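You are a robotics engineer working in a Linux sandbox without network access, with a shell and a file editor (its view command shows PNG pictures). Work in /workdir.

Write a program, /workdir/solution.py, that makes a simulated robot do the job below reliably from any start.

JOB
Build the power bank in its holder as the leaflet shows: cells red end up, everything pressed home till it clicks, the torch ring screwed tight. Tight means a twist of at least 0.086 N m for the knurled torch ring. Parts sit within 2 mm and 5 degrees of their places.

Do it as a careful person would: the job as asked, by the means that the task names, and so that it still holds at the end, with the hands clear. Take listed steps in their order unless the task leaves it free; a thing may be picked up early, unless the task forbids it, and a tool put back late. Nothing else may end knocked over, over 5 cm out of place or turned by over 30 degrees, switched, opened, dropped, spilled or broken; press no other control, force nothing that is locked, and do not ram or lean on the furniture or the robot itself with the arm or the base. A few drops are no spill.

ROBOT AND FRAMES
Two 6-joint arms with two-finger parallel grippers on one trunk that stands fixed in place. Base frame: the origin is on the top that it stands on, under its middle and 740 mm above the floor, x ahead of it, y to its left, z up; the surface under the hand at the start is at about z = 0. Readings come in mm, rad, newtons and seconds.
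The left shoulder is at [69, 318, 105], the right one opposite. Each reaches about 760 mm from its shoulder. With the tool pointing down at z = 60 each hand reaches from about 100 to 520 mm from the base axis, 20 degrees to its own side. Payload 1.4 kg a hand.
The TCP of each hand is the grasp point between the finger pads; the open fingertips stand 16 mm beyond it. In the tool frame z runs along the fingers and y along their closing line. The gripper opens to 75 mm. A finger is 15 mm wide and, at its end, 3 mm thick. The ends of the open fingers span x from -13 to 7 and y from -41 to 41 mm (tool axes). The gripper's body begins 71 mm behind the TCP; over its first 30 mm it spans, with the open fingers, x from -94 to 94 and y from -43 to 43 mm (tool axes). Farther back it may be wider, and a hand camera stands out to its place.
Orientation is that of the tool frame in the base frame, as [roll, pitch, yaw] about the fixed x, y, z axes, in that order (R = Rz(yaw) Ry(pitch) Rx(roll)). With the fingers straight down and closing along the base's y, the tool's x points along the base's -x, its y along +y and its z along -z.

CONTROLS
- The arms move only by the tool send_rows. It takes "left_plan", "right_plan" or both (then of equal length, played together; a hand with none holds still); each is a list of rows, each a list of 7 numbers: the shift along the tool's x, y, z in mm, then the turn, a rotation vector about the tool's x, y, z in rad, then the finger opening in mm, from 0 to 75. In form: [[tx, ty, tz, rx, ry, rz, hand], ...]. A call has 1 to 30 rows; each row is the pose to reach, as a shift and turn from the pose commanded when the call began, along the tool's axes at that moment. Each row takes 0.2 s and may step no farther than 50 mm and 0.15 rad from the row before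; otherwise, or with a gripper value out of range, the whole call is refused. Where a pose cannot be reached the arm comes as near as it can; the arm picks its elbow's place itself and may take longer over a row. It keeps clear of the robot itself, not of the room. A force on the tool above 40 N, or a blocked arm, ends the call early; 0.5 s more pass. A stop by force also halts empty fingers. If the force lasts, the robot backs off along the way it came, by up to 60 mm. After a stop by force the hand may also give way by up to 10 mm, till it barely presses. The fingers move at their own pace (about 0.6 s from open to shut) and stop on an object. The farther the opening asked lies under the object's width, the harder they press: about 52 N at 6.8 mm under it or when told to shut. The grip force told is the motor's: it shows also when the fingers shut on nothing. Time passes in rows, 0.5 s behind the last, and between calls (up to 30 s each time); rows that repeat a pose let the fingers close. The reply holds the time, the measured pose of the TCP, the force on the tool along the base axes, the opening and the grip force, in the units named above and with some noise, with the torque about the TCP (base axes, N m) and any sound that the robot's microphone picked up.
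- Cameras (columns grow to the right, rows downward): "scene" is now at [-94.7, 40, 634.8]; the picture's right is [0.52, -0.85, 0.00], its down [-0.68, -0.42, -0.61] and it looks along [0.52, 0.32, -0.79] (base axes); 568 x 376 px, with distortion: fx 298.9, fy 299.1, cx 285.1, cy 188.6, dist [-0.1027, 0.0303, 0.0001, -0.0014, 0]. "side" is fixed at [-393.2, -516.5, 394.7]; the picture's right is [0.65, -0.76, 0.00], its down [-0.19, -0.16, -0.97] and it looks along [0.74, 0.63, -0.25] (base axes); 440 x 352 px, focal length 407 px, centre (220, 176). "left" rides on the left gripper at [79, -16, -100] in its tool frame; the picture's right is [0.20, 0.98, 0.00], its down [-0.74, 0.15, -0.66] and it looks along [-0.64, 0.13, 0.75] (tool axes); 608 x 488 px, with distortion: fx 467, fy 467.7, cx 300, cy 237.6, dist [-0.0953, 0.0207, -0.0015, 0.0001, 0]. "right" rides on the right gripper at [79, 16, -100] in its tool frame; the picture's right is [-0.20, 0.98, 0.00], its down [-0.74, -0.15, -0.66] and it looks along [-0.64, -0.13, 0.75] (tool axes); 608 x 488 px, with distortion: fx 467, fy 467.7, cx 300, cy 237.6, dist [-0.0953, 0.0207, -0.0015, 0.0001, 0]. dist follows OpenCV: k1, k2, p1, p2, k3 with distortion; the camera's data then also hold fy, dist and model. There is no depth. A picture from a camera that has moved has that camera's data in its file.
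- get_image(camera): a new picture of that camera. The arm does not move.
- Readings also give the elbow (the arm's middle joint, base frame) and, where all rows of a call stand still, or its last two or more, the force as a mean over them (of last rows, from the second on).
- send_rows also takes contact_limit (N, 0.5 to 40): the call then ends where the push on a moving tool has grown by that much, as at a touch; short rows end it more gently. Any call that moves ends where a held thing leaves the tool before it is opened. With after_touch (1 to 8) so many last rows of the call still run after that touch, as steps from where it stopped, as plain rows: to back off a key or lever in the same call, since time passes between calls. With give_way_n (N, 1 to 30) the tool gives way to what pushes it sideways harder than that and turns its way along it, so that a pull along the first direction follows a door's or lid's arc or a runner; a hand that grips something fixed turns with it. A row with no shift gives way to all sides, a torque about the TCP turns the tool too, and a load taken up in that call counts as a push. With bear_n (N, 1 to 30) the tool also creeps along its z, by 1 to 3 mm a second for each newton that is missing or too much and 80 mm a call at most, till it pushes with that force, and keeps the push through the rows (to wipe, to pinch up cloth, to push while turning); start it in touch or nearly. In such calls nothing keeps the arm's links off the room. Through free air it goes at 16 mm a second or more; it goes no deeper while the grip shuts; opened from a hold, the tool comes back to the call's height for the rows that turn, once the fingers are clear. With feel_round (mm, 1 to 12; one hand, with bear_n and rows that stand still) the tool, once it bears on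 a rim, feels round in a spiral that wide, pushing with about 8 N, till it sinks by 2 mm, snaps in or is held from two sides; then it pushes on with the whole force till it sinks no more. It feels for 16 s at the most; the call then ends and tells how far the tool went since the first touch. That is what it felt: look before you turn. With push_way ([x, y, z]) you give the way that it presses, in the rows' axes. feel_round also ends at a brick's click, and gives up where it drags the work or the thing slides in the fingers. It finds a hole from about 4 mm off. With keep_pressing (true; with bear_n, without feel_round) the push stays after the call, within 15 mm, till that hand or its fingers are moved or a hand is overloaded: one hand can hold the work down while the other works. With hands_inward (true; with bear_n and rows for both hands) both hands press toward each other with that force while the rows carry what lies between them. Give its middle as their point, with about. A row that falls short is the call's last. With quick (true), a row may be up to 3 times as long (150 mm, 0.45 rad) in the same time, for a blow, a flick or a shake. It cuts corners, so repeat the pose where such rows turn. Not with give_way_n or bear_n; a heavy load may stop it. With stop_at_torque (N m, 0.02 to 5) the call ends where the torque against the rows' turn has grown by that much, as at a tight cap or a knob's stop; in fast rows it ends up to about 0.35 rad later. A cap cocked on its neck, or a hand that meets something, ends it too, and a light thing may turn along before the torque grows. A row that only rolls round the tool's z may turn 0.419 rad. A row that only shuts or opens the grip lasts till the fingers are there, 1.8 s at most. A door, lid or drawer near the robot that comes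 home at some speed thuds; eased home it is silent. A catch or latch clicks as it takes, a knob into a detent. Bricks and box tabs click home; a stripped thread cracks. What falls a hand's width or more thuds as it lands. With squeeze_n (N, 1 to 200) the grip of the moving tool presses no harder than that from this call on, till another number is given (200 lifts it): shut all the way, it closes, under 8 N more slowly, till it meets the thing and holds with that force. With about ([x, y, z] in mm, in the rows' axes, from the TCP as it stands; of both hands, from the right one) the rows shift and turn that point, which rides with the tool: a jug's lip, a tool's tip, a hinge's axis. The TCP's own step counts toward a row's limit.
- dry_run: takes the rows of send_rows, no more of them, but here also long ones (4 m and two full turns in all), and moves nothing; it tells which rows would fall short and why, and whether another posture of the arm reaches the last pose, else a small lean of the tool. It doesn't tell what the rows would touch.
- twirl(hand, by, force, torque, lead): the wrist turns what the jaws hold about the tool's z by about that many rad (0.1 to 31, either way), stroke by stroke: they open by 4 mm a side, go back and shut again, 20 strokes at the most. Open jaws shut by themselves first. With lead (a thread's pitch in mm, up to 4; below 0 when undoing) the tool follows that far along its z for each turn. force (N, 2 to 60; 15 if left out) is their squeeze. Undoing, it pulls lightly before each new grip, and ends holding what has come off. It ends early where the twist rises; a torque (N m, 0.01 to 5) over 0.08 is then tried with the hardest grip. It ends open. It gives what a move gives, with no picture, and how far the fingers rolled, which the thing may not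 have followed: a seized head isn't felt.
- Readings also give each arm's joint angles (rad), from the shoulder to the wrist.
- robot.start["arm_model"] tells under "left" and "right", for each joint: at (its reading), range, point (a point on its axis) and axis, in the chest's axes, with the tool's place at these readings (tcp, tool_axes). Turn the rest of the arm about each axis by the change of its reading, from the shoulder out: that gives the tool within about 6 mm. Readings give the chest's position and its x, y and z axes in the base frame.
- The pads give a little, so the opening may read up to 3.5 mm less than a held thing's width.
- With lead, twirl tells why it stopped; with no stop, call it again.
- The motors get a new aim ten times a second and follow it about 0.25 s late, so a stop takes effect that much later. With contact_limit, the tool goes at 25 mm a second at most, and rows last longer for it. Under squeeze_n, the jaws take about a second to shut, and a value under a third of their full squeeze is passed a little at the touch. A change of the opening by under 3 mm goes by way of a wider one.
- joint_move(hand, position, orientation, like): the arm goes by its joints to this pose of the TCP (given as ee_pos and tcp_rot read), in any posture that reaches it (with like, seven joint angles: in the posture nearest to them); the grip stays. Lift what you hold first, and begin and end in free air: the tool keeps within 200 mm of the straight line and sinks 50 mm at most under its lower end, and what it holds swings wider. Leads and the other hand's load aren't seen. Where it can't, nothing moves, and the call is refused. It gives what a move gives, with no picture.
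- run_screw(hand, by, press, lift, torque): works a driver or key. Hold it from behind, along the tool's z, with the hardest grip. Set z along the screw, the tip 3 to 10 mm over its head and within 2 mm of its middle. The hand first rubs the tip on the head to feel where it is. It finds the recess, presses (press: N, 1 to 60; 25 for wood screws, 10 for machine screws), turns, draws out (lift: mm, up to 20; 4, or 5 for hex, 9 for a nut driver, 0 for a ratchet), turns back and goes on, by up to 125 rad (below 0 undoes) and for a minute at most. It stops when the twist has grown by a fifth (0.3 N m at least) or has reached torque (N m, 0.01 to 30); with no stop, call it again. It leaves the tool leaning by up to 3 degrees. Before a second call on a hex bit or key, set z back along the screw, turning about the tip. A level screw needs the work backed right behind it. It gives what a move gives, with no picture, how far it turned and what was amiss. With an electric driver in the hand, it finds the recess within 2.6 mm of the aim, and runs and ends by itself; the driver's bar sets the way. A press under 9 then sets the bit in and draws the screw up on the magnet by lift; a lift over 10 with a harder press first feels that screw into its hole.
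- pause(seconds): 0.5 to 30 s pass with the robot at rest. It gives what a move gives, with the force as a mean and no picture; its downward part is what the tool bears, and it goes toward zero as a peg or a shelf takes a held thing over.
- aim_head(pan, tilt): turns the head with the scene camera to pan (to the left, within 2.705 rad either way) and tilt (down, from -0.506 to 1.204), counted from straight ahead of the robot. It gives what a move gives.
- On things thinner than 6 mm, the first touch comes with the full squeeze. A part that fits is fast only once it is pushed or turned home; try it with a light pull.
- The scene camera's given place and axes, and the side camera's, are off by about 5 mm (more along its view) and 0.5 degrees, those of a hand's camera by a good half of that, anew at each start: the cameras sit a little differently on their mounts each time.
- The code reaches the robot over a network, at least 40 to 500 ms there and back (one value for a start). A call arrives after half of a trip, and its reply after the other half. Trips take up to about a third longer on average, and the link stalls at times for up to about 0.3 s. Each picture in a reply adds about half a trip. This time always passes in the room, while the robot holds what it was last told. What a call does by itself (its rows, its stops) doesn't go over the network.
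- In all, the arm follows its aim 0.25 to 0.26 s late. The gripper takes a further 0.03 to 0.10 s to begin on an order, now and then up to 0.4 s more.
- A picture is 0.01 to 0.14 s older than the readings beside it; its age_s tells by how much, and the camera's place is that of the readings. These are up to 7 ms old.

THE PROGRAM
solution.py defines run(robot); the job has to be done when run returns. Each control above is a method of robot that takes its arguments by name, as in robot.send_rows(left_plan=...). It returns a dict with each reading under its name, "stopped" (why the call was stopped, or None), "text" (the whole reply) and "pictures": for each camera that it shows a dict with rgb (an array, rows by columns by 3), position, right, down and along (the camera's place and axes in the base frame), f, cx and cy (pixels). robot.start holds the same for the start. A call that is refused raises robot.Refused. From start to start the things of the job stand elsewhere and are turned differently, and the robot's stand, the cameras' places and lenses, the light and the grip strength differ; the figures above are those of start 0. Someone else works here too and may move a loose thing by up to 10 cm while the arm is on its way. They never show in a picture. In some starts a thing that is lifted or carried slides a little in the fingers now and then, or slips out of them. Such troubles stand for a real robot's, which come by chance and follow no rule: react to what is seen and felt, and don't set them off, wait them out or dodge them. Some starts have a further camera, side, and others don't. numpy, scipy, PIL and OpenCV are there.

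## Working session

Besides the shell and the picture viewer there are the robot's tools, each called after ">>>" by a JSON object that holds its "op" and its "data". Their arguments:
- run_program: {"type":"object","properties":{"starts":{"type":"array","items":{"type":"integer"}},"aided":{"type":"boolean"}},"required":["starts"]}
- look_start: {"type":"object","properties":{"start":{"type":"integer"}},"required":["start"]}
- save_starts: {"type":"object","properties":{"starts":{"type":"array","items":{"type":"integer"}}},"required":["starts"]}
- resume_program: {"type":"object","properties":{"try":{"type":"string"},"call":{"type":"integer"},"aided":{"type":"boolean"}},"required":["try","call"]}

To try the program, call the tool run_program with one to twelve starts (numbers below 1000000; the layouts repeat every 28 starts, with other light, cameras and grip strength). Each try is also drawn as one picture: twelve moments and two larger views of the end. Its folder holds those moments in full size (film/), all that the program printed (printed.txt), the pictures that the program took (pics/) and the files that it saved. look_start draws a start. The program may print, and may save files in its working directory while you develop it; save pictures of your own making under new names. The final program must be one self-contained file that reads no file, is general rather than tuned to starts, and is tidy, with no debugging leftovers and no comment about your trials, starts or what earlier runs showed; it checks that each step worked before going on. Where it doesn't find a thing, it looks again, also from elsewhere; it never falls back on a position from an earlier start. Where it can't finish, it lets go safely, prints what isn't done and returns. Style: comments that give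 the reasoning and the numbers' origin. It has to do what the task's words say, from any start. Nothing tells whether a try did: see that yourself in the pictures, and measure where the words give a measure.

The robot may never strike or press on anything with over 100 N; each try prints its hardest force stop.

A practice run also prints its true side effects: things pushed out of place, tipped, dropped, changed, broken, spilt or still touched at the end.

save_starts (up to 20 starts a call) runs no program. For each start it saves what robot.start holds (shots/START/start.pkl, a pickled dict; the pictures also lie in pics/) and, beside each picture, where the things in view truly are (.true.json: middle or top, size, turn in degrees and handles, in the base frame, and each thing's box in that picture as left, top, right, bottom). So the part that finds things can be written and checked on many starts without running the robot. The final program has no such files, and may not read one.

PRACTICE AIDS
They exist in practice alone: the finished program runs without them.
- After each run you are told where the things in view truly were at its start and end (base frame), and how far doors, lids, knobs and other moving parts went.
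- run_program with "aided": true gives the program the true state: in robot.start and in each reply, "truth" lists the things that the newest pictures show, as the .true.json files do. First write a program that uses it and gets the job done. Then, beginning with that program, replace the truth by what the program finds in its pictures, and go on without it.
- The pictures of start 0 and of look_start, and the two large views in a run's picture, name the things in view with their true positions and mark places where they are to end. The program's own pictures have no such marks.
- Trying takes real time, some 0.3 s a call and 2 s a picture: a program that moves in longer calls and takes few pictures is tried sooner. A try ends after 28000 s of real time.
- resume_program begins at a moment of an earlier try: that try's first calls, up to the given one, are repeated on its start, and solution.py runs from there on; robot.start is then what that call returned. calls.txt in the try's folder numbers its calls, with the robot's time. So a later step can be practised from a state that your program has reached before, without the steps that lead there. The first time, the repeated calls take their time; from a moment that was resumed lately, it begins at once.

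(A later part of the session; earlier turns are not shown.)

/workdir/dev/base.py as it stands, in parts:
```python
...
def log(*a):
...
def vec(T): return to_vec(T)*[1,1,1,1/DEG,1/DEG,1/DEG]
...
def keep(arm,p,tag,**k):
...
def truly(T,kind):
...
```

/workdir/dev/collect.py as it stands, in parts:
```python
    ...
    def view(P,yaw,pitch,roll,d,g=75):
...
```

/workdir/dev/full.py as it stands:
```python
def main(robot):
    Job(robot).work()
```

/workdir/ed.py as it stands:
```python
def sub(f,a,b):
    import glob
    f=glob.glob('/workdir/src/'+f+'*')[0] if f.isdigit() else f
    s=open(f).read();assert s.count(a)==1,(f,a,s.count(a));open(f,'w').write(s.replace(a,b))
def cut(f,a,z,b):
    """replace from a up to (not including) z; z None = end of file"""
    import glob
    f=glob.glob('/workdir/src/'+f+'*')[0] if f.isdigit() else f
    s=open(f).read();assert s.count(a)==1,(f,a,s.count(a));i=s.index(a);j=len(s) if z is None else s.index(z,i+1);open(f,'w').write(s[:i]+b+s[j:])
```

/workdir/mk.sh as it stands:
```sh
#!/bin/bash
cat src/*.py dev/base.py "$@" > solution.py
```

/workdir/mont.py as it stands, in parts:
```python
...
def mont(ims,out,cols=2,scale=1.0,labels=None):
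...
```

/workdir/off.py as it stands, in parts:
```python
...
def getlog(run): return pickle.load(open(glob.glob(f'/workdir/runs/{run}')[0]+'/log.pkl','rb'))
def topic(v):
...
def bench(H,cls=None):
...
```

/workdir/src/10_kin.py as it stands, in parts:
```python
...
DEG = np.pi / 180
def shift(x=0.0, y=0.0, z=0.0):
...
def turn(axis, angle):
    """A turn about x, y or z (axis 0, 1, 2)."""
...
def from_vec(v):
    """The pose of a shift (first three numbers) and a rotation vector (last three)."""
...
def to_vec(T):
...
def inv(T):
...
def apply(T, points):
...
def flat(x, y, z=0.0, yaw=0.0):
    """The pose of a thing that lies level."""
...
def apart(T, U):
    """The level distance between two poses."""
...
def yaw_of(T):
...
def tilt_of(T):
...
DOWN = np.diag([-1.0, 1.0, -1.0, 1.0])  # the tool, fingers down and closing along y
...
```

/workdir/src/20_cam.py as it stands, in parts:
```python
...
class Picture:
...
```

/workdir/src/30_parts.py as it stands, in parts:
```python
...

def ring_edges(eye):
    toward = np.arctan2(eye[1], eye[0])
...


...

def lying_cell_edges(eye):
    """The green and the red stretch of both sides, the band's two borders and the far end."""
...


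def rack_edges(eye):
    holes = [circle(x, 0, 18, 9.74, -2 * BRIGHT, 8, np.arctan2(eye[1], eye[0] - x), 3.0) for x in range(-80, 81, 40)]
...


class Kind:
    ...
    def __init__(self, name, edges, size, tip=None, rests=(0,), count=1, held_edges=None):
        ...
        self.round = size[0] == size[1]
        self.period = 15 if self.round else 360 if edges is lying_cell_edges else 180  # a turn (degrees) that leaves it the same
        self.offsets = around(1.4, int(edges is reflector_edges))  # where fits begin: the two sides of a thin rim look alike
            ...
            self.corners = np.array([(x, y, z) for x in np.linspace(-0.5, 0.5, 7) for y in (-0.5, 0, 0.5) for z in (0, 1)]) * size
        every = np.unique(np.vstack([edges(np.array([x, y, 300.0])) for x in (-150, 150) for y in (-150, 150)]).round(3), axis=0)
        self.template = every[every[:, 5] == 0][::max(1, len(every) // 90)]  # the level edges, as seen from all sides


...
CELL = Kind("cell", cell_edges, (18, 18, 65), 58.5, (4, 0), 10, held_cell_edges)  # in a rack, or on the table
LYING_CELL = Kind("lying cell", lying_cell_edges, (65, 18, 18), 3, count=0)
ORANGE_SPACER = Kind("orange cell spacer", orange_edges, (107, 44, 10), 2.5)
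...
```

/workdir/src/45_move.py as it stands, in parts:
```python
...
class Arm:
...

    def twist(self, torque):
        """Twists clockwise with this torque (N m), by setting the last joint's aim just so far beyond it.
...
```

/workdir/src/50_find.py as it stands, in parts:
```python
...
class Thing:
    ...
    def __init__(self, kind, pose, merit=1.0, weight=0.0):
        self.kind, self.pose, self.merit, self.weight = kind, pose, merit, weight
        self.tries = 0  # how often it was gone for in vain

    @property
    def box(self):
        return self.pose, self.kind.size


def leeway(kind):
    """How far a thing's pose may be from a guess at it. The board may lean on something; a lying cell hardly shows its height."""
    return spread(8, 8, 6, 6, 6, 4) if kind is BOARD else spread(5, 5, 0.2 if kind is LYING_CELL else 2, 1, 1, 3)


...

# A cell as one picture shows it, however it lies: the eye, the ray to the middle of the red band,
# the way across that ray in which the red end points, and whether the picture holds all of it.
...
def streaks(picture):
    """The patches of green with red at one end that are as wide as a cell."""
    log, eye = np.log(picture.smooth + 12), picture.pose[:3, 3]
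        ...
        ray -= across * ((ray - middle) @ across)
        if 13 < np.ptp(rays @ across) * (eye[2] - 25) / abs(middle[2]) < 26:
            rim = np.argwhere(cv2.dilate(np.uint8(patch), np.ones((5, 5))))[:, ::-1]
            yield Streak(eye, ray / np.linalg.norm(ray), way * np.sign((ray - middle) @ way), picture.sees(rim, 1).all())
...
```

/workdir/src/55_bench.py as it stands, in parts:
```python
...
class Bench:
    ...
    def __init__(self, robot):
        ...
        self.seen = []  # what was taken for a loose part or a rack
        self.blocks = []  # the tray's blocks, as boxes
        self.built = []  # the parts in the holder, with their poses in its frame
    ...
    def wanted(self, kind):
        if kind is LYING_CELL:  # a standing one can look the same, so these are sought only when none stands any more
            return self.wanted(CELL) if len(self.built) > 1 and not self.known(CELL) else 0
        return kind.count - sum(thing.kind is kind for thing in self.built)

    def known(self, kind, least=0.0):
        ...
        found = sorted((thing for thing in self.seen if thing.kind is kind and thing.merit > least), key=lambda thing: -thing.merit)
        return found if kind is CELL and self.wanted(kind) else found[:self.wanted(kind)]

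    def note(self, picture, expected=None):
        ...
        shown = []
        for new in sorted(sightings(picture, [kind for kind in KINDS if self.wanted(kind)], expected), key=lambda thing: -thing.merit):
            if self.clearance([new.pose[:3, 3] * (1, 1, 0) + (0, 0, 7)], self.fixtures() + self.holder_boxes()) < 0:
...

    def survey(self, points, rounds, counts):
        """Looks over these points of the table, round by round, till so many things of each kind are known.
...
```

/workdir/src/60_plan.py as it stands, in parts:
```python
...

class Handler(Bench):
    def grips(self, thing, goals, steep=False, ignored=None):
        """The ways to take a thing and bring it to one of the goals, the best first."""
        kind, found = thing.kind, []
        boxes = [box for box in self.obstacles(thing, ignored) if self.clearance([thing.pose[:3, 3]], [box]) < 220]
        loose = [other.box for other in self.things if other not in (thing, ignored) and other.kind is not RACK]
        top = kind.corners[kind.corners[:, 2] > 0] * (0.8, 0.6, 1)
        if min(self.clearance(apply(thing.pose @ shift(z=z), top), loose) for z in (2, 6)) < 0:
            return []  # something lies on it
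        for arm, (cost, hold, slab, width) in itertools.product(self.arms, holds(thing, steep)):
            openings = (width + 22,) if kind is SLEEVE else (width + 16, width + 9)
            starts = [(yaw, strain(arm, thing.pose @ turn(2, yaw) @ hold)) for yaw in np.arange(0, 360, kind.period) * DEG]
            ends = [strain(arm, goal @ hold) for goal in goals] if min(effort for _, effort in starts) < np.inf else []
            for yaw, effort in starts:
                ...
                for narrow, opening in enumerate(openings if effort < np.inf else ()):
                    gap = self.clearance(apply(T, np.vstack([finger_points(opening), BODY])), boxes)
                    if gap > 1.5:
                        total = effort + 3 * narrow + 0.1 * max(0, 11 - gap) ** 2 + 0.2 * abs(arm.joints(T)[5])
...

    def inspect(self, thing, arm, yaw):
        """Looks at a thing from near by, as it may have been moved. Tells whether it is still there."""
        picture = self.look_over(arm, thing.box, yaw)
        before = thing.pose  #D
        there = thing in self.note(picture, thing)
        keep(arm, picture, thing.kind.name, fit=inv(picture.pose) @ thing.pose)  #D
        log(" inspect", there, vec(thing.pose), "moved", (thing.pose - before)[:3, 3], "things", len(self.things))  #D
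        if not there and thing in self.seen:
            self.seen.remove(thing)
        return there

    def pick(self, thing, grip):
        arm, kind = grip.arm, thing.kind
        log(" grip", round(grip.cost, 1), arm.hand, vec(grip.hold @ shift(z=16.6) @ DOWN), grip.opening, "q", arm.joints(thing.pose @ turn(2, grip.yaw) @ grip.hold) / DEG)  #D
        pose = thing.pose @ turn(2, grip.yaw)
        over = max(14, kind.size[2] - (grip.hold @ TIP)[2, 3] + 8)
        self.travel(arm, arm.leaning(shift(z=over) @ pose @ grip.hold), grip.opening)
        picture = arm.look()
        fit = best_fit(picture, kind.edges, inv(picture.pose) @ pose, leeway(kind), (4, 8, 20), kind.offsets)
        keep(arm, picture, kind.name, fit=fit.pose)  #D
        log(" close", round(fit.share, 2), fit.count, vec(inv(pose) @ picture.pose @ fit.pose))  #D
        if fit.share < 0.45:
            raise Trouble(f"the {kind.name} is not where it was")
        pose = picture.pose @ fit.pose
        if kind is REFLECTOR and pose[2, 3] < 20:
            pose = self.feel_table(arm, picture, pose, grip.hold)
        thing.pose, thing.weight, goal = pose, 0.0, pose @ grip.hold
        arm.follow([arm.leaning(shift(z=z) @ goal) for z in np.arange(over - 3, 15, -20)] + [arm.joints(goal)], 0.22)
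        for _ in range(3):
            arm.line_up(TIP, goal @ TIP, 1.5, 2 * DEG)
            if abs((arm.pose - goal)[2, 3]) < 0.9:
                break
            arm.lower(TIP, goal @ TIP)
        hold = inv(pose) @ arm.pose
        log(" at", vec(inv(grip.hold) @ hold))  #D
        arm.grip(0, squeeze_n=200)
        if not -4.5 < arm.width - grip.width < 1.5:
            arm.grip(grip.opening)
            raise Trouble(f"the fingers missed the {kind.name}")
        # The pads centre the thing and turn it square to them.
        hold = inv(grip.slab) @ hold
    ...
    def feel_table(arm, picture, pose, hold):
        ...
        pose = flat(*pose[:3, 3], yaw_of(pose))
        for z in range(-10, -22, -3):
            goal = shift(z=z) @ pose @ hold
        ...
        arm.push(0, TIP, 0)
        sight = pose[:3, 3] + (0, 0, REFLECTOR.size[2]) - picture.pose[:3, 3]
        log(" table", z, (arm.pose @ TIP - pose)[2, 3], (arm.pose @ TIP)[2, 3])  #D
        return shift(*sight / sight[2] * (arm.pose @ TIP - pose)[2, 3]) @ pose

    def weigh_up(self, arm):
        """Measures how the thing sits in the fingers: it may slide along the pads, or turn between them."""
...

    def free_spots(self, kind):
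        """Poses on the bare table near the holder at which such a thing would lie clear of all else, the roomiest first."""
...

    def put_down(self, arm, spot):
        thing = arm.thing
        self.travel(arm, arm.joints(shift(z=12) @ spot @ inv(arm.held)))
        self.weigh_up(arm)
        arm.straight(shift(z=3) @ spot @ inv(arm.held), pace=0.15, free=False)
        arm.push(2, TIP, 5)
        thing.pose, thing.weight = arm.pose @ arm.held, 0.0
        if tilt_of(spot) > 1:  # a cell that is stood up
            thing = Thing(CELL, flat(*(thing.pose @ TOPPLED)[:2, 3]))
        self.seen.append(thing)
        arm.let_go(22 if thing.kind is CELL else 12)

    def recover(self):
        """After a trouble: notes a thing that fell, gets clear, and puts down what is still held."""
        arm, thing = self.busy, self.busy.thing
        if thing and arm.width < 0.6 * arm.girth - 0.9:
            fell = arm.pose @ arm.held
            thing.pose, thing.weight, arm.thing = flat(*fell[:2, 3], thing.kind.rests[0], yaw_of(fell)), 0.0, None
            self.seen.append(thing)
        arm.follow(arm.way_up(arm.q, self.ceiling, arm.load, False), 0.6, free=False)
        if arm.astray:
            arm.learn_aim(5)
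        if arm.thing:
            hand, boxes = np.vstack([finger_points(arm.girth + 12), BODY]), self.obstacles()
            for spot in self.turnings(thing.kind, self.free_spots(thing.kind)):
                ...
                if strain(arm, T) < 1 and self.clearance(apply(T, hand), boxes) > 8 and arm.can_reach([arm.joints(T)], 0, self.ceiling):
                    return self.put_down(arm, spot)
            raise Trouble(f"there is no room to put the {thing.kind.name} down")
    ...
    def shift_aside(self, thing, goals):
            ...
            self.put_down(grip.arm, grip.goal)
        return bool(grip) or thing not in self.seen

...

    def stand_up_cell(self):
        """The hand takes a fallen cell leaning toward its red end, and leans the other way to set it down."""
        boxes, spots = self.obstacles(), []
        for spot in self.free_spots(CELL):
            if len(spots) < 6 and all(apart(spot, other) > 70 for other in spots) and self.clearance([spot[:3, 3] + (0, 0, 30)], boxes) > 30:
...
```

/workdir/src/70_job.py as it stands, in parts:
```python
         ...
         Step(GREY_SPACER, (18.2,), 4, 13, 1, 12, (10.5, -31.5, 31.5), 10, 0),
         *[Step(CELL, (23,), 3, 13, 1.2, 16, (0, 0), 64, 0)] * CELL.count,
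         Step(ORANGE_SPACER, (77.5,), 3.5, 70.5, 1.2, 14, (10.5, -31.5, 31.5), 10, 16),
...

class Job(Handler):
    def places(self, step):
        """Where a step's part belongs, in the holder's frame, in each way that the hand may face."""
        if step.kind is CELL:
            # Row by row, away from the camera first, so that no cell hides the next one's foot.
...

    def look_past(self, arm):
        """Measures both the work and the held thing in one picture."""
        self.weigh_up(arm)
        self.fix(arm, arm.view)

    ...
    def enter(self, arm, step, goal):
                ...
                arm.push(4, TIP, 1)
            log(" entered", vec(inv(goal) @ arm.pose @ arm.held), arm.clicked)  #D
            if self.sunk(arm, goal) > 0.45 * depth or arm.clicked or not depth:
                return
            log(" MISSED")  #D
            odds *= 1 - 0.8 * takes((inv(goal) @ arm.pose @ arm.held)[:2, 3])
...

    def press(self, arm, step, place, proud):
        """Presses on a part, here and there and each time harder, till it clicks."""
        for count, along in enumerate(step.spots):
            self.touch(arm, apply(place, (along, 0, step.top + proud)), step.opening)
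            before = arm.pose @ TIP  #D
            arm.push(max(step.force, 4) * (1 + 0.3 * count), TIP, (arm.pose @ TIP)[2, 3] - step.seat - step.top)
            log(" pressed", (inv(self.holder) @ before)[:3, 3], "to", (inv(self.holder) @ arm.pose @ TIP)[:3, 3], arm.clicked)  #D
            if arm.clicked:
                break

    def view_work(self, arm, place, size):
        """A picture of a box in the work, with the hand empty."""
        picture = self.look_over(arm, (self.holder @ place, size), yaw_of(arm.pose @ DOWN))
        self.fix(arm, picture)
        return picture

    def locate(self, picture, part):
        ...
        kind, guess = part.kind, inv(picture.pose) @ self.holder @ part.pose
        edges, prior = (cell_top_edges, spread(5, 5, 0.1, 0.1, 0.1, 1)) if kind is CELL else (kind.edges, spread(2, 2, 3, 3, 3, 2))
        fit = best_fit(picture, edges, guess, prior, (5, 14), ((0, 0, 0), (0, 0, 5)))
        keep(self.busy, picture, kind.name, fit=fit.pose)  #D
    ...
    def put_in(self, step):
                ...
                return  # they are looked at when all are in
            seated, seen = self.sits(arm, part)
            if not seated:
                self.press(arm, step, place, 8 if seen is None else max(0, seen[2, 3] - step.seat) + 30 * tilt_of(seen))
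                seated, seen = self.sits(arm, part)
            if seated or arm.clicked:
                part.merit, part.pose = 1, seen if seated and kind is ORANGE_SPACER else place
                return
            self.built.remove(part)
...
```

```bash
cd /workdir && cp -r src src_030b && cat > e.py <<'E'
from ed import *
# ---- parts
cut('30','def lying_cell_edges','def rack_edges','')
sub('30','''def ring_edges(eye):''','''def seated_reflector_edges(eye):
    """In the dark neck only the rim's outer side shows."""
    return circle(0, 0, 10, 9.75, 3 * BRIGHT, 32)


def ring_edges(eye):''')
sub('30',"360 if edges is lying_cell_edges else 180  #","180 if edges else 360  #")
sub('30','''        every = np.unique(np.vstack([edges(np.array([x, y, 300.0])) for x in (-150, 150) for y in (-150, 150)]).round(3), axis=0)
        self.template = every[every[:, 5] == 0][::max(1, len(every) // 90)]  # the level edges, as seen from all sides
''','''        if edges:
            every = np.unique(np.vstack([edges(np.array([x, y, 300.0])) for x in (-150, 150) for y in (-150, 150)]).round(3), axis=0)
            self.template = every[every[:, 5] == 0][::max(1, len(every) // 90)]  # the level edges, as seen from all sides
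''')
sub('30','''Kind("lying cell", lying_cell_edges, (65, 18, 18), 3, count=0)''','''Kind("lying cell", None, (65, 18, 18), 2.5, count=0)  # found by its colours''')
# ---- find
sub('50','''        self.tries = 0  # how often it was gone for in vain
''','''        self.tries = 0  # how often it was gone for in vain
        self.askew = kind is LYING_CELL  # a cell that may not stand upright, so that one picture cannot tell its pose
''')
sub('50','''        return self.pose, self.kind.size

''','''        return self.pose, self.kind.size

    @property
    def top(self):
        return self.pose @ shift(z=self.kind.size[2])

''')
cut('50','def leeway','# A cell as one picture','''def leeway(leaning):
    """How far a thing's pose may be from a guess at it, if it may lean on something and if not."""
    return spread(8, 8, 6, 6, 6, 4) if leaning else spread(5, 5, 2, 1, 1, 3)


def sightings(picture, kinds, lost=(), expected=None):
    """The things of these kinds in a hand's picture. One that was lost may have landed on something, so it is also
    sought tilted; one that is expected is also sought just where it was. Other things that look alike fit by up to 0.6 of their edges."""
    views, eye = {False: TopView(picture, 2.0), True: TopView(picture, 1.0)}, picture.pose[:3, 3]
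    for kind in kinds:
        prior, reaches = leeway(kind is BOARD or kind in lost), (5, 3, 2) if kind.round else (10, 6, 3, 2)
        stands = [(z, np.eye(4)) for z in kind.rests]
        if kind in lost:
            stands += [(12, np.eye(4))] + [(7, turn(axis, way * DEG)) for axis, most in ((0, 15), (1, 8)) for way in (-most, most)]
        fits = [max((Fit(picture, kind.edges, inv(picture.pose) @ shift(*(T[:3, 3] - eye) * (z - T[2, 3]) / (T[2, 3] - eye[2])) @ T @ lean, prior, reaches)
                     for z, lean in stands), key=lambda fit: fit.count) for T in views[kind.round].search(kind, kind.count + 3)]
        again = [best_fit(picture, kind.edges, inv(picture.pose) @ expected.pose, prior, (4, 8), around(4))] if expected and expected.kind is kind else []
        for fit in fits + again:
            whole, ease = fit.count / len(kind.edges(inv(fit.pose)[:3, 3])), 0.1 * (fit in again)
            if fit.share > 0.62 - ease and whole > 0.45 - ease:
                yield Thing(kind, picture.pose @ fit.pose, (2 * fit.share + whole) / 3, whole ** 2 / np.linalg.norm(fit.pose[:3, 3]))


''')
sub('50','''        if 13 < np.ptp(rays @ across) * (eye[2] - 25) / abs(middle[2]) < 26:
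''','''        if 13 < np.ptp(rays @ across) * (eye[2] - 25) / abs(middle[2]) < 26 and np.ptp(rays @ way) > 1.6 * np.ptp(rays @ across):
''')
sub('50','''with red at one end that are as wide as a cell."""''','''with red at one end that are as wide as a cell, and longer than that."""''')
# ---- bench
sub('55','''        self.blocks = []''','''        self.lost = set()  # the kinds of which one fell or vanished
        self.blocks = []''')
cut('55','        if kind is LYING_CELL:  # a standing','        return kind.count','')
sub('55','''        return found if kind is CELL and self.wanted(kind) else found[:self.wanted(kind)]
''','''        return found if kind in (CELL, LYING_CELL) and self.wanted(CELL) else found[:self.wanted(kind)]

    def strays(self, picture, ignored=None):
        """The streaks in a picture that are neither of a known cell nor of a drawing on the leaflet."""
        tops = [self.holder @ thing.top for thing in self.built if thing.kind is CELL] + [thing.top for thing in self.known(CELL) if thing is not ignored]
        return [streak for streak in streaks(picture) if self.clearance([cell_pose([streak])[:3, 3]], self.fixtures()) > 0
                and all(np.linalg.norm(np.cross(apply(top, (0, 0, -9)) - streak.eye, streak.ray)) > 12 for top in tops)]
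''')
cut('55','        for new in sorted(sightings(picture','    def survey','''        kinds = [kind for kind in KINDS if self.wanted(kind)]
        for new in sorted(sightings(picture, kinds, self.lost - {CELL}, expected), key=lambda thing: -thing.merit):
            middle = [new.pose[:3, 3] * (1, 1, 0) + (0, 0, 7)]
            on_holder = new.kind in self.lost - {CELL} and apart(new.pose, self.holder) > 10
            if self.clearance(middle, self.fixtures() + self.holder_boxes() * (not on_holder)) < 0:
                continue  # the work itself, or a drawing on the leaflet
            same = [thing for thing in self.seen if thing.kind is new.kind and apart(thing.top, new.top) < 16 + new.kind.size[0] / 6]
            old = min(same, key=lambda thing: apart(thing.top, new.top), default=None)
            if old is None:
                self.seen.append(new)
            elif old not in shown and not old.askew:
                old.merit = max(old.merit, new.merit)
                if new.weight > 0.5 * old.weight:
                    old.pose, old.weight = new.pose, new.weight
            shown.append(old or new)
        for thing in [thing for thing in self.seen if thing not in shown and thing.kind is not RACK and not thing.askew]:
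            top = apply(thing.pose, thing.kind.corners[thing.kind.corners[:, 2] > 0] * (1.3, 1.3, 1))
            clear = picture.sees(picture.pixels(top), 15) & ~self.behind(picture.pose[:3, 3], top, self.obstacles(thing))
            if clear.all() and 60 < apply(inv(picture.pose), top)[:, 2].mean() < 270:
                self.seen.remove(thing)  # it would be in plain view, so it is gone
        # A standing cell can look like a lying one, so those are sought only when none is known to stand any more.
        for streak in self.strays(picture) if len(self.built) > 1 and self.wanted(CELL) and not self.known(CELL) else ():
            new = Thing(LYING_CELL, cell_pose([streak]) @ inv(TOPPLED), 0.9 if streak.whole else 0.7)
            if all(apart(thing.pose, new.pose) > 20 for thing in self.seen if thing.kind is LYING_CELL):
                self.seen.append(new)
        return shown

''')
# ---- plan
sub('60','''                    gap = self.clearance(apply(T, np.vstack([finger_points(opening), BODY])), boxes)
''','''                    gap = self.clearance(apply(spare @ T, np.vstack([finger_points(opening), BODY])), boxes)
''')
sub('60','''        for arm, (cost, hold, slab, width) in itertools.product(self.arms, holds(thing, steep)):
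''','''        spare = shift(z=7 * (kind is LYING_CELL))  # the fingertips may touch what a fallen cell lies on
        for arm, (cost, hold, slab, width) in itertools.product(self.arms, holds(thing, steep)):
''')
cut('60','    def inspect(self','        arm.follow([arm.leaning(shift(z=z) @ goal) for z','''    def inspect(self, thing, arm, yaw):
        """Looks at a thing from near by, as it may have been moved. Tells whether it is still there."""
        if thing.askew:
            return self.examine(thing, arm)
        picture = self.look_over(arm, thing.box, yaw)
        before = thing.pose  #D
        there = thing in self.note(picture, thing)
        keep(arm, picture, thing.kind.name, fit=inv(picture.pose) @ thing.pose)  #D
        log(" inspect", there, vec(thing.pose), "moved", (thing.pose - before)[:3, 3], "things", len(self.things))  #D
        if not there:
            self.lost.add(thing.kind)
            self.seen = [other for other in self.seen if other is not thing]
        return there

    def examine(self, cell, arm):
        """Looks from three sides at a cell that may lean or lie anyhow. Tells whether it is there, and stands or lies as was thought."""
        way, views, pictures = arm.outward(cell.pose)[0], [], []
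        middle = apply(cell.pose, (0, 0, cell.kind.size[2] / 2))
        for yaw in np.arctan2(way[1], way[0]) + np.array([0, -80, 80, 40, -40, -115, 115]) * DEG:
            pictures.append(self.look_over(arm, (flat(*middle[:2], middle[2] - 9, yaw), (60, 60, 18)), yaw))
            # The rays to one and the same red band meet.
            found = [streak for streak in self.strays(pictures[-1], cell)
                     if all(abs(np.cross(streak.ray, view.ray) @ (streak.eye - view.eye)) < 6 for view in views)]
            streak = min(found, key=lambda streak: np.linalg.norm(np.cross(middle - streak.eye, streak.ray)), default=None)
            keep(arm, pictures[-1], "stray")  #D
            if streak and (streak.whole or not views):
                views += [streak] * int(streak.whole)
                middle = apply(cell_pose(views or [streak]), (0, 0, 32.5))
            log("  examine", len(found), len(views), middle)  #D
            if len(views) >= 3 and np.std([view.ray for view in views], axis=0).max() > 0.15 or len(pictures) > 2 and not views and not streak:
                break
        before = cell.kind
        if len(views) < 2:
            cell.kind, cell.merit = LYING_CELL, 0.0  # kept, so that a false one is not gone after again
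        elif cell_pose(views)[2, 2] > np.cos(35 * DEG):
            cell.kind, cell.pose = CELL, cell_pose(views)
            if tilt_of(cell.pose) < 5 * DEG:
                cell.pose, cell.askew = shift(*cell.top[:3, 3] - (0, 0, CELL.size[2])), False
        else:
            cell.kind, cell.pose = LYING_CELL, cell_pose(views) @ inv(TOPPLED)
            if tilt_of(cell.pose) < 5 * DEG:
                cell.pose = flat(*middle[:2], max(middle[2] - 9, 0), yaw_of(cell.pose))
        log(" examined", cell.kind.name, cell.merit, middle, vec(cell.pose), truly(shift(*middle), CELL))  #D
        for picture in pictures:
            self.note(picture)
        self.seen = [other for other in self.seen if other is cell or not other.askew or apart(other.pose, cell.pose) > 70]
        return cell.merit > 0 and cell.kind is before

    def look_closely(self, thing, pose, grip):
        """A thing's pose, measured with the hand just over it. A leaning cell still fits an upright one's edges by half."""
        arm, kind, picture = grip.arm, thing.kind, grip.arm.look()
        fit = best_fit(picture, kind.edges, inv(picture.pose) @ pose, leeway(kind is BOARD or tilt_of(pose) > 3 * DEG), (4, 8, 20), kind.offsets)
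        keep(arm, picture, kind.name, fit=fit.pose)  #D
        log(" close", round(fit.share, 2), fit.count, vec(inv(pose) @ picture.pose @ fit.pose))  #D
        if fit.share < (0.8 if kind is CELL and thing.tries < 2 else 0.45):
            thing.askew = kind is CELL
            raise Trouble(f"the {kind.name} is not where it was")
        pose = picture.pose @ fit.pose
        return self.feel_table(arm, picture, pose, grip.hold) if kind is REFLECTOR and pose[2, 3] < 20 else pose

    def pick(self, thing, grip):
        arm, kind = grip.arm, thing.kind
        log(" grip", round(grip.cost, 1), arm.hand, vec(grip.hold @ shift(z=16.6) @ DOWN), grip.opening, "q", arm.joints(thing.pose @ turn(2, grip.yaw) @ grip.hold) / DEG)  #D
        pose = thing.pose @ turn(2, grip.yaw)
        over = max(14, kind.size[2] - (grip.hold @ TIP)[2, 3] + 8)
        self.travel(arm, arm.leaning(shift(z=over) @ pose @ grip.hold), grip.opening)
        if kind.edges:
            pose = self.look_closely(thing, pose, grip)
        thing.pose, thing.weight, goal = pose, 0.0, pose @ grip.hold
''')
sub('60','''        self.seen.remove(thing)
        arm.follow([arm.leaning(shift(z=z) @ arm.pose) for z in (12, 26)], 0.3)
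''','''        self.seen.remove(thing)
        if kind is CELL and thing.askew:  # it may be wedged in its hole, and would lift the rack
            arm.straight(shift(*pose[:3, 3]) @ turn(2, to_vec(pose)[5]) @ inv(arm.held), pace=0.15, free=False)
            thing.askew = False
        arm.follow([arm.leaning(shift(z=z) @ arm.pose) for z in (12, 26)], 0.3)
''')
cut('60','        for z in range(-10, -22, -3):','        sight = pose','''        arm.touch_down([shift(z=z) @ pose @ hold for z in range(-10, -22, -3)])
''')
sub('60','log(" table", z, ','log(" table", ')
cut('60','    def weigh_up','    def free_spots','''    def weigh_up(self, arm, plain=True):
        """Measures how the thing sits in the fingers, if it is in plain view: it may slide along the pads, or turn between them."""
        kind, picture = arm.thing.kind, arm.look()
        if plain and kind.edges:
            J = twists(shift(z=-12) @ arm.held)
            prior = spread(3, 0.2, 0.03, 0.1, 0.1, 0.1) if kind is REFLECTOR else J.T @ spread(3, 0.3, 2, 1.5, 2, 0.5) @ J
            guess, slid = inv(arm.model.mount) @ arm.held, [(0, 0, -z) for z in np.arange(10, kind.size[2] - kind.tip, 10)]
            fit = best_fit(picture, kind.held_edges, guess, prior, (4, 14, 30), kind.offsets + slid)
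            keep(arm, picture, kind.name, fit=fit.pose)  #D
            log(" held", round(fit.share, 2), fit.count, vec(inv(guess) @ fit.pose), arm.width)  #D
            if fit.share > (0.45 if kind in (SLEEVE, REFLECTOR) else 0.7):
                arm.held = arm.model.mount @ fit.pose
        blot(picture, apply(inv(arm.model.mount) @ arm.held, kind.corners), 4)
        arm.view = picture

''')
cut('60','    def put_down','        arm.follow(arm.way_up(arm.q','''    def put_down(self, arm, spot):
        """Lowers the held thing till the table takes it, as it may have slid, and lets go."""
        thing, upright = arm.thing, tilt_of(spot) > 1  # a lying cell that is stood up
        self.travel(arm, arm.leaning(shift(z=22 if upright else 12) @ spot @ inv(arm.held)))
        self.weigh_up(arm)
        keep(arm, arm.view, "down")  #D
        arm.touch_down([shift(z=z) @ spot @ inv(arm.held) for z in range(12 if upright else 0, -12, -3)])
        thing.pose, thing.weight = arm.pose @ arm.held, 0.0
        log(" put down", vec(inv(spot) @ thing.pose), vec(spot), truly(spot @ TOPPLED, CELL))  #D
        self.seen.append(Thing(CELL, flat(*(thing.pose @ TOPPLED)[:2, 3])) if upright else thing)
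        arm.let_go(22 if thing.kind in (CELL, LYING_CELL) else 12)

    def recover(self):
        """After a trouble: notes a thing that fell, gets clear, and puts down what is still held."""
        arm, thing = self.busy, self.busy.thing
        if thing and arm.width < 0.6 * arm.girth - 0.9:
            fell = arm.pose @ arm.held
            thing.pose, thing.weight, arm.thing = flat(*fell[:2, 3], thing.kind.rests[0], yaw_of(fell)), 0.0, None
            thing.askew = thing.kind in (CELL, LYING_CELL)
            self.seen.append(thing)
            self.lost.add(thing.kind)
''')
cut('60','    def stand_up_cell',None,'''    def stand_up(self, cell):
        """The hand takes a lying cell leaning toward its red end, and leans the other way to set it down."""
        boxes, spots = self.obstacles(), []
        for spot in self.free_spots(CELL):
            if len(spots) < 8 and all(apart(spot, other) > 60 for other in spots):
                spots.append(spot)
        goals = [spot @ inv(TOPPLED) for spot in self.turnings(CELL, spots)]
        grip = self.take(cell, goals)
        if grip:
            self.put_down(grip.arm, grip.goal)
        elif cell in self.known(LYING_CELL):
            self.make_way(cell, goals)

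    def fetch(self, kind, goals):
        """Takes up a thing of this kind so that it can be brought to one of the goals. Gives the grip.
        A cell that may lean comes first, lest it fall; a lying one last, when the hand has room to lean, unless it is in the way."""
        def cost(thing):
            return min([grip.cost for grip in self.grips(thing, goals)] + [50]) + 5 * thing.tries - 70 * thing.askew + apart(thing.pose, self.holder) / 200

        near = self.holder
        for _ in range(10):
            self.search(kind, near)
            lying = [cell for cell in self.known(LYING_CELL) if not self.known(CELL) or self.clearance([cell.top[:3, 3]], self.holder_boxes()) < 25]
            if kind is CELL and lying:
                self.stand_up(lying[0])
                continue
            if not self.known(kind):
                raise Trouble(f"no {kind.name} was found")
            thing = min(self.known(kind), key=cost)
            near, thing.tries = thing.pose, thing.tries + 1
            grip = self.take(thing, goals)
            if grip:
                return grip
            if thing in self.known(kind):
                self.make_way(thing, goals)
        raise Trouble(f"the {kind.name} could not be picked up")
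''')
sub('60','''        boxes, spots = self.obstacles(), []
        for spot in self.free_spots(CELL):''','''        spots = []
        for spot in self.free_spots(CELL):''')
sub('60','return bool(grip) or thing not in self.seen','return bool(grip) or thing not in self.things')
sub('45','''    def twist(self''','''    def touch_down(self, poses):
        """Goes down through these poses till the tool stays 3.5 mm above one, and eases off there."""
        for T in poses:
            self.straight(T, pace=0.12, free=False)
            log("  down", (self.pose - T)[:3, 3])  #D
            if (self.pose - T)[2, 3] > 3.5:
                break
        self.push(0, TIP, 0)

    def twist(self''')
# ---- job
sub('70','''    def look_past(self, arm):
        """Measures both the work and the held thing in one picture."""
        self.weigh_up(arm)
''','''    def look_past(self, arm):
        """Measures both the work and the held thing in one picture. Once the sleeve is over the cells, they hide its rim."""
        self.weigh_up(arm, arm.thing.kind is not SLEEVE or (arm.pose @ arm.held)[2, 3] > 60)
''')
cut('70','    def press(self','    def view_work','''    def press(self, arm, step, place, proud):
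        """Presses on a part, here and there and each time harder, till it clicks.
        Tells whether the fingertips found it at its right height, which they feel to about a millimetre."""
        heights = []
        for count, along in enumerate(step.spots):
            self.touch(arm, apply(place, (along, 0, step.top + proud)), step.opening)
            before = arm.pose @ TIP  #D
            arm.push(max(step.force, 4) * (1 + 0.3 * count), TIP, (arm.pose @ TIP)[2, 3] - step.seat - step.top)
            heights.append((arm.pose @ TIP)[2, 3] - step.seat - step.top)
            log(" pressed", (inv(self.holder) @ before)[:3, 3], "to", (inv(self.holder) @ arm.pose @ TIP)[:3, 3], arm.clicked)  #D
            if arm.clicked:
                break
        return max(np.abs(heights), default=np.inf) < 1.2

''')
sub('70','''        edges, prior = (cell_top_edges, spread(5, 5, 0.1, 0.1, 0.1, 1)) if kind is CELL else (kind.edges, spread(2, 2, 3, 3, 3, 2))
''','''        edges = {CELL: cell_top_edges, REFLECTOR: seated_reflector_edges}.get(kind, kind.edges)
        prior = spread(2, 2, 3, 3, 3, 2) if edges is kind.edges else spread(4, 4, 0.1, 0.1, 0.1, 1)  # one small circle tells no height
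''')
sub('70','''                self.press(arm, step, place, 8 if seen is None else max(0, seen[2, 3] - step.seat) + 30 * tilt_of(seen))
                seated, seen = self.sits(arm, part)
            if seated or arm.clicked:
                part.merit, part.pose = 1, seen if seated and kind is ORANGE_SPACER else place
''','''                down = self.press(arm, step, place, 8 if seen is None else max(0, seen[2, 3] - step.seat) + 30 * tilt_of(seen))
                seated, seen = self.sits(arm, part)
            if seated or down or arm.clicked:
                part.merit, part.pose = 1, seen if seated and kind is ORANGE_SPACER else place
                self.unheard = step.force and not arm.clicked
''')
sub('70','''            seated, seen = self.sits(arm, part)
            if not seated:''','''            (seated, seen), down = self.sits(arm, part), False
            if not seated:''')
sub('70','''arm.clicked)  #D
                if arm.clicked:
                    break
        proud''','''arm.clicked)  #D
                if arm.clicked and not self.unheard:
                    break
        proud''')
sub('70','''class Job(Handler):
''','''class Job(Handler):
    unheard = False  # whether the last part gave no click; the next click may then be its own, so the next part is pushed harder

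''')
sub('70',"16, (0, 0), 64, 0)]","16, (0, 0, 0), 64, 0)]")
E
python e.py && ./mk.sh dev/full.py && python -c "import solution"
```

```text
(no output)
```

```bash
cd /workdir && cat > e.py <<'E'
from ed import *
sub('60','''            arm.straight(shift(*pose[:3, 3]) @ turn(2, to_vec(pose)[5]) @ inv(arm.held), pace=0.15, free=False)
''','''            foot, righting = shift(*pose[:3, 3]), from_vec([0, 0, 0, *np.cross(pose[:3, 2], (0, 0, 1))])
            arm.straight(foot @ righting @ inv(foot) @ arm.pose, pace=0.15, free=False)
''')
sub('60','''        near = self.holder
        for _ in range(10):''','''        near, self.seen = self.holder, [thing for thing in self.seen if thing.merit]
        for _ in range(10):''')
sub('60','# kept, so that a false one is not gone after again','# kept for this search, so that it goes on elsewhere')
E
python e.py
cat > t43.py <<'E'
from off import *
n=0;F=[];ims=[];lab=[]
for run in ('030_start24','030_start38','030_start35','028_start3','028_start33','028_start29','029_start29'):
    L,V=getlog(run);H,th=pickle.load(open(f'runs/{run}/things.pkl','rb'));b=bench(H,Job);b.seen=[Thing(CELL,T) for k,T in th if k=='cell'];b.built=[Thing(CELL,shift(*g,13)) for g in GRID[:9]]
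    tr={l[0]:l[3].get('truth',[]) for l in L if l[1]=='get_image'};seen=set()
    for i,v in enumerate(V):
        if v['width']<70 or v['n'] in seen: continue
        seen.add(v['n']);p=topic(v);n+=1
        for s in b.strays(p):
            if not any('lithium' in t['name'] and t['tilt']>15 and np.linalg.norm(np.cross(t['centre']-s.eye,s.ray))<40 for t in tr[v['n']]):
                u=p.pixels((s.eye+200*s.ray)[None])[0];ims.append(cv2.getRectSubPix(p.rgb[:,:,::-1].copy(),(200,200),tuple(map(float,u)))[::-1,::-1].copy());lab.append(f"{run[-2:]} {i} {s.whole}")
print(n,len(ims));mont(ims[:24],'v/a.png',8,1,lab[:24])
E
python t43.py
cat > t44.py <<'E'
from t16 import *
for f in sys.argv[1:]:
    b=setup(f);cells=b.known(CELL);b.seen=[t for t in b.seen if t.kind not in(CELL,BLUE_PLATE,GREY_SPACER)]
    b.built=[Thing(BLUE_PLATE,shift(z=11)),Thing(GREY_SPACER,shift(z=13))]+[Thing(CELL,shift(*g,13)) for g in GRID[:9]]
    print(f,vec(b.holder)[:2])
    for c in cells[::3]:
        o=[];t=time.time()
        for yaw in range(0,360,45):
            th=Thing(LYING_CELL,flat(*c.pose[:2,3],18,yaw*DEG));b.seen.append(th)
            spots=[]
            for spot in b.free_spots(CELL):
                if len(spots) < 8 and all(apart(spot, other) > 60 for other in spots): spots.append(spot)
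            goals=[spot @ inv(TOPPLED) for spot in b.turnings(CELL, spots)]
            g=b.grips(th,goals)
            o.append(G(th,g[0])+f" c{b.clearance(apply(g[0].goal@g[0].hold,np.vstack([finger_points(40),BODY])),b.obstacles(th)):.0f}" if g else '-');b.seen.remove(th)
        print(c.pose[:2,3].round(),round(time.time()-t),o)
E
python t44.py runs/030_start24/things.pkl runs/030_start38/things.pkl
```

```text
986 20
runs/030_start24/things.pkl [315.07 430.5 ]
[451. 438.] 8 ['-', '-', '-', '6l/p-30 c2', '-', '8l/p-30 c2', '6l/p-38 c4', '-']
[327. 161.] 9 ['-', '6l/p-30 c-3', '6l/p-38 c4', '5l/p-38 c4', '6l/p-38 c4', '6l/p-38 c4', '8l/p-30 c-3', '-']
[253. 293.] 10 ['8l/p-30 c-3', '-', '-', '8l/p-38 c4', '-', '7l/p-38 c4', '6l/p-40 c-5', '7l/p-30 c-3']
[246. 377.] 10 ['-', '-', '-', '6l/p-38 c4', '26l/p-46 c6', '26l/p-46 c6', '6l/p-38 c4', '19l/p-40 c7']
runs/030_start38/things.pkl [314.61 331.02]
[255.  64.] 9 ['-', '6l/p-38 c10', '6l/p-38 c10', '6l/p-38 c10', '7l/p-30 c-3', '7l/p-30 c-3', '-', '-']
[319.   2.] 9 ['-', '7l/p-30 c-3', '6l/p-38 c10', '6l/p-38 c10', '6l/p-30 c-1', '7l/p-30 c-3', '-', '-']
[254. 105.] 9 ['-', '6l/p-40 c-5', '6l/p-38 c10', '6l/p-38 c10', '7l/p-38 c10', '7l/p-30 c-3', '-', '-']
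[160.  56.] 9 ['6l/p-30 c-3', '6l/p-38 c10', '6l/p-38 c10', '6l/p-38 c10', '-', '-', '-', '-']
```

View /workdir/v/a.png

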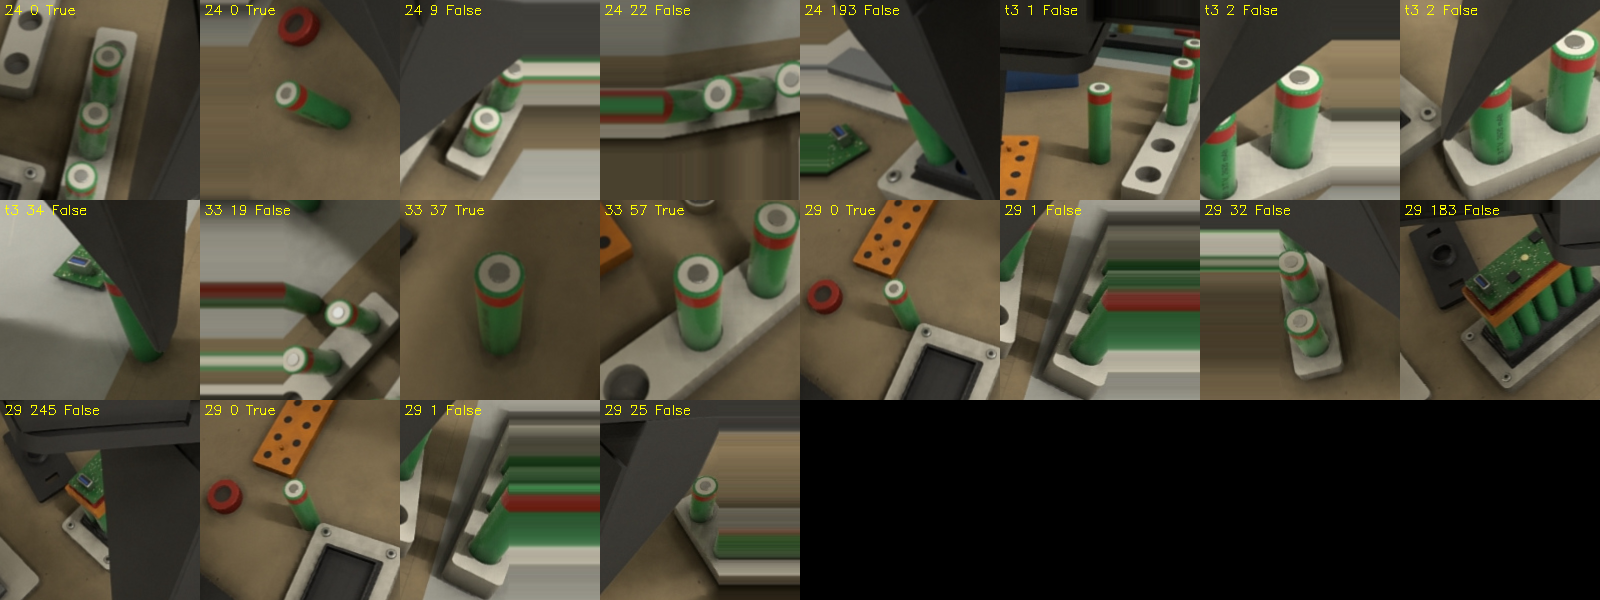

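```bash
cd /workdir && cat > e.py <<'E'
from ed import *
sub('60','''        kind, found = thing.kind, []
        boxes = [box for box in self.obstacles(thing, ignored) if self.clearance([thing.pose[:3, 3]], [box]) < 220]
''','''        kind, found, everything = thing.kind, [], self.obstacles(thing, ignored)
        boxes = [box for box in everything if self.clearance([thing.pose[:3, 3]], [box]) < 220]
''')
sub('60','''ends = [strain(arm, goal @ hold) for goal in goals] if''','''ends = [self.end_cost(arm, goal, hold, width, everything) for goal in goals] if''')
sub('60','''class Handler(Bench):
''','''class Handler(Bench):
    def end_cost(self, arm, goal, hold, width, boxes):
        """A cost for letting a thing go at goal. Outside the holder the opened hand must keep clear of these boxes."""
        cost = strain(arm, goal @ hold)
        if cost < np.inf and apart(goal, self.holder) > 55:
            gap = self.clearance(apply(goal @ hold, np.vstack([finger_points(width + 22), BODY])), boxes)
            cost += 0.02 * max(0, 20 - gap) ** 2 if gap > 4 else np.inf
        return cost

''')
cut('60','''            hand, boxes = np.vstack([finger_points(arm.girth + 12), BODY]), self.obstacles()''','''                    return self.put_down(arm, spot)''','''            hold, boxes = inv(arm.held), self.obstacles()
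            for spot in self.turnings(thing.kind, self.free_spots(thing.kind)):
                if self.end_cost(arm, spot, hold, arm.girth, boxes) < 3 and arm.can_reach([arm.joints(spot @ hold)], 0, self.ceiling):
''')
sub('60','if len(spots) < 8 and all(apart(spot, other) > 60','if len(spots) < 14 and all(apart(spot, other) > 50')
E
python e.py
sed -i 's/len(spots) < 8/len(spots) < 14/; s/> 60 for/> 50 for/' t44.py; python t44.py runs/030_start24/things.pkl runs/028_start3/things.pkl
cat > dev/drop.py <<'E'
class DropJob(Job):
    def cycle(self,goals,off):
        for _ in range(6):
            ask=[t for t in self.known(CELL) if t.askew]
            if ask and ask[0].weight==0 and not hasattr(ask[0],'ex'):
                ask[0].ex=1;self.examine(ask[0],self.busy)
            if not self.known(LYING_CELL): break
            self.stand_up(self.known(LYING_CELL)[0])
        grip=self.fetch(CELL,goals);arm=grip.arm
        arm.follow([arm.leaning(shift(*off)@arm.pose)],0.3)
        log('DROP',off,vec(arm.pose@arm.held))
        arm.grip(30);arm.follow([arm.leaning(shift(z=15)@arm.pose)],0.5);arm.grip(0);self.recover()
def main(robot):
    j=DropJob(robot);j.find_holder();j.take_stock();pickle.dump((j.holder, [(t.kind.name, t.pose) for t in j.things]), open('things.pkl', 'wb'))
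    j.built=[Thing(BLUE_PLATE,shift(z=11),0),Thing(GREY_SPACER,shift(z=13),0)];step=STEPS[2]
    goals=[j.holder@p@shift(z=10) for p in j.places(step)]
    rng=np.random.default_rng(int(j.holder[1,3]))
    for r,z in ((2.5,0),(5,0),(7,10),(3,0),(0,0)):
        a=rng.uniform(0,6.28);log('=== cycle t',j.busy.reply['clock'],'call',robot.n)
        if j.busy.reply['clock']>620: break
        j.persist(j.cycle,goals,(r*np.cos(a),r*np.sin(a),z))
    j.withdraw()
E
./mk.sh dev/drop.py
```

```text
runs/030_start24/things.pkl [315.07 430.5 ]
[451. 438.] 14 ['-', '-', '-', '6l/p-30 c58', '-', '8l/p-30 c58', '6l/p-38 c46', '-']
[327. 161.] 16 ['-', '6l/p-30 c37', '6l/p-38 c46', '5l/p-38 c46', '6l/p-38 c46', '6l/p-38 c46', '8l/p-30 c37', '-']
[253. 293.] 17 ['8l/p-30 c37', '-', '-', '8l/p-38 c46', '-', '7l/p-38 c46', '6l/p-40 c28', '7l/p-30 c37']
[246. 377.] 18 ['-', '-', '-', '6l/p-38 c46', '26l/p-46 c40', '26l/p-46 c40', '6l/p-38 c46', '19l/p-40 c28']
runs/028_start3/things.pkl [334.24 331.54]
[391. 144.] 15 ['-', '-', '-', '-', '6l/p-38 c50', '6l/p-38 c50', '-', '-']
[338.  53.] 15 ['-', '6l/p-30 c46', '6l/p-38 c50', '6l/p-30 c22', '6l/p-38 c50', '6l/p-30 c46', '-', '-']
[268. 256.] 17 ['-', '-', '12l/p-30 c22', '10l/p-38 c50', '17l/p-46 c24', '6l/p-38 c50', '6l/p-40 c25', '8l/p-30 c46']
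[248. 352.] 16 ['-', '-', '6l/p-40 c22', '6l/p-38 c50', '-', '18l/p-40 c28', '6l/p-38 c50', '-']
```

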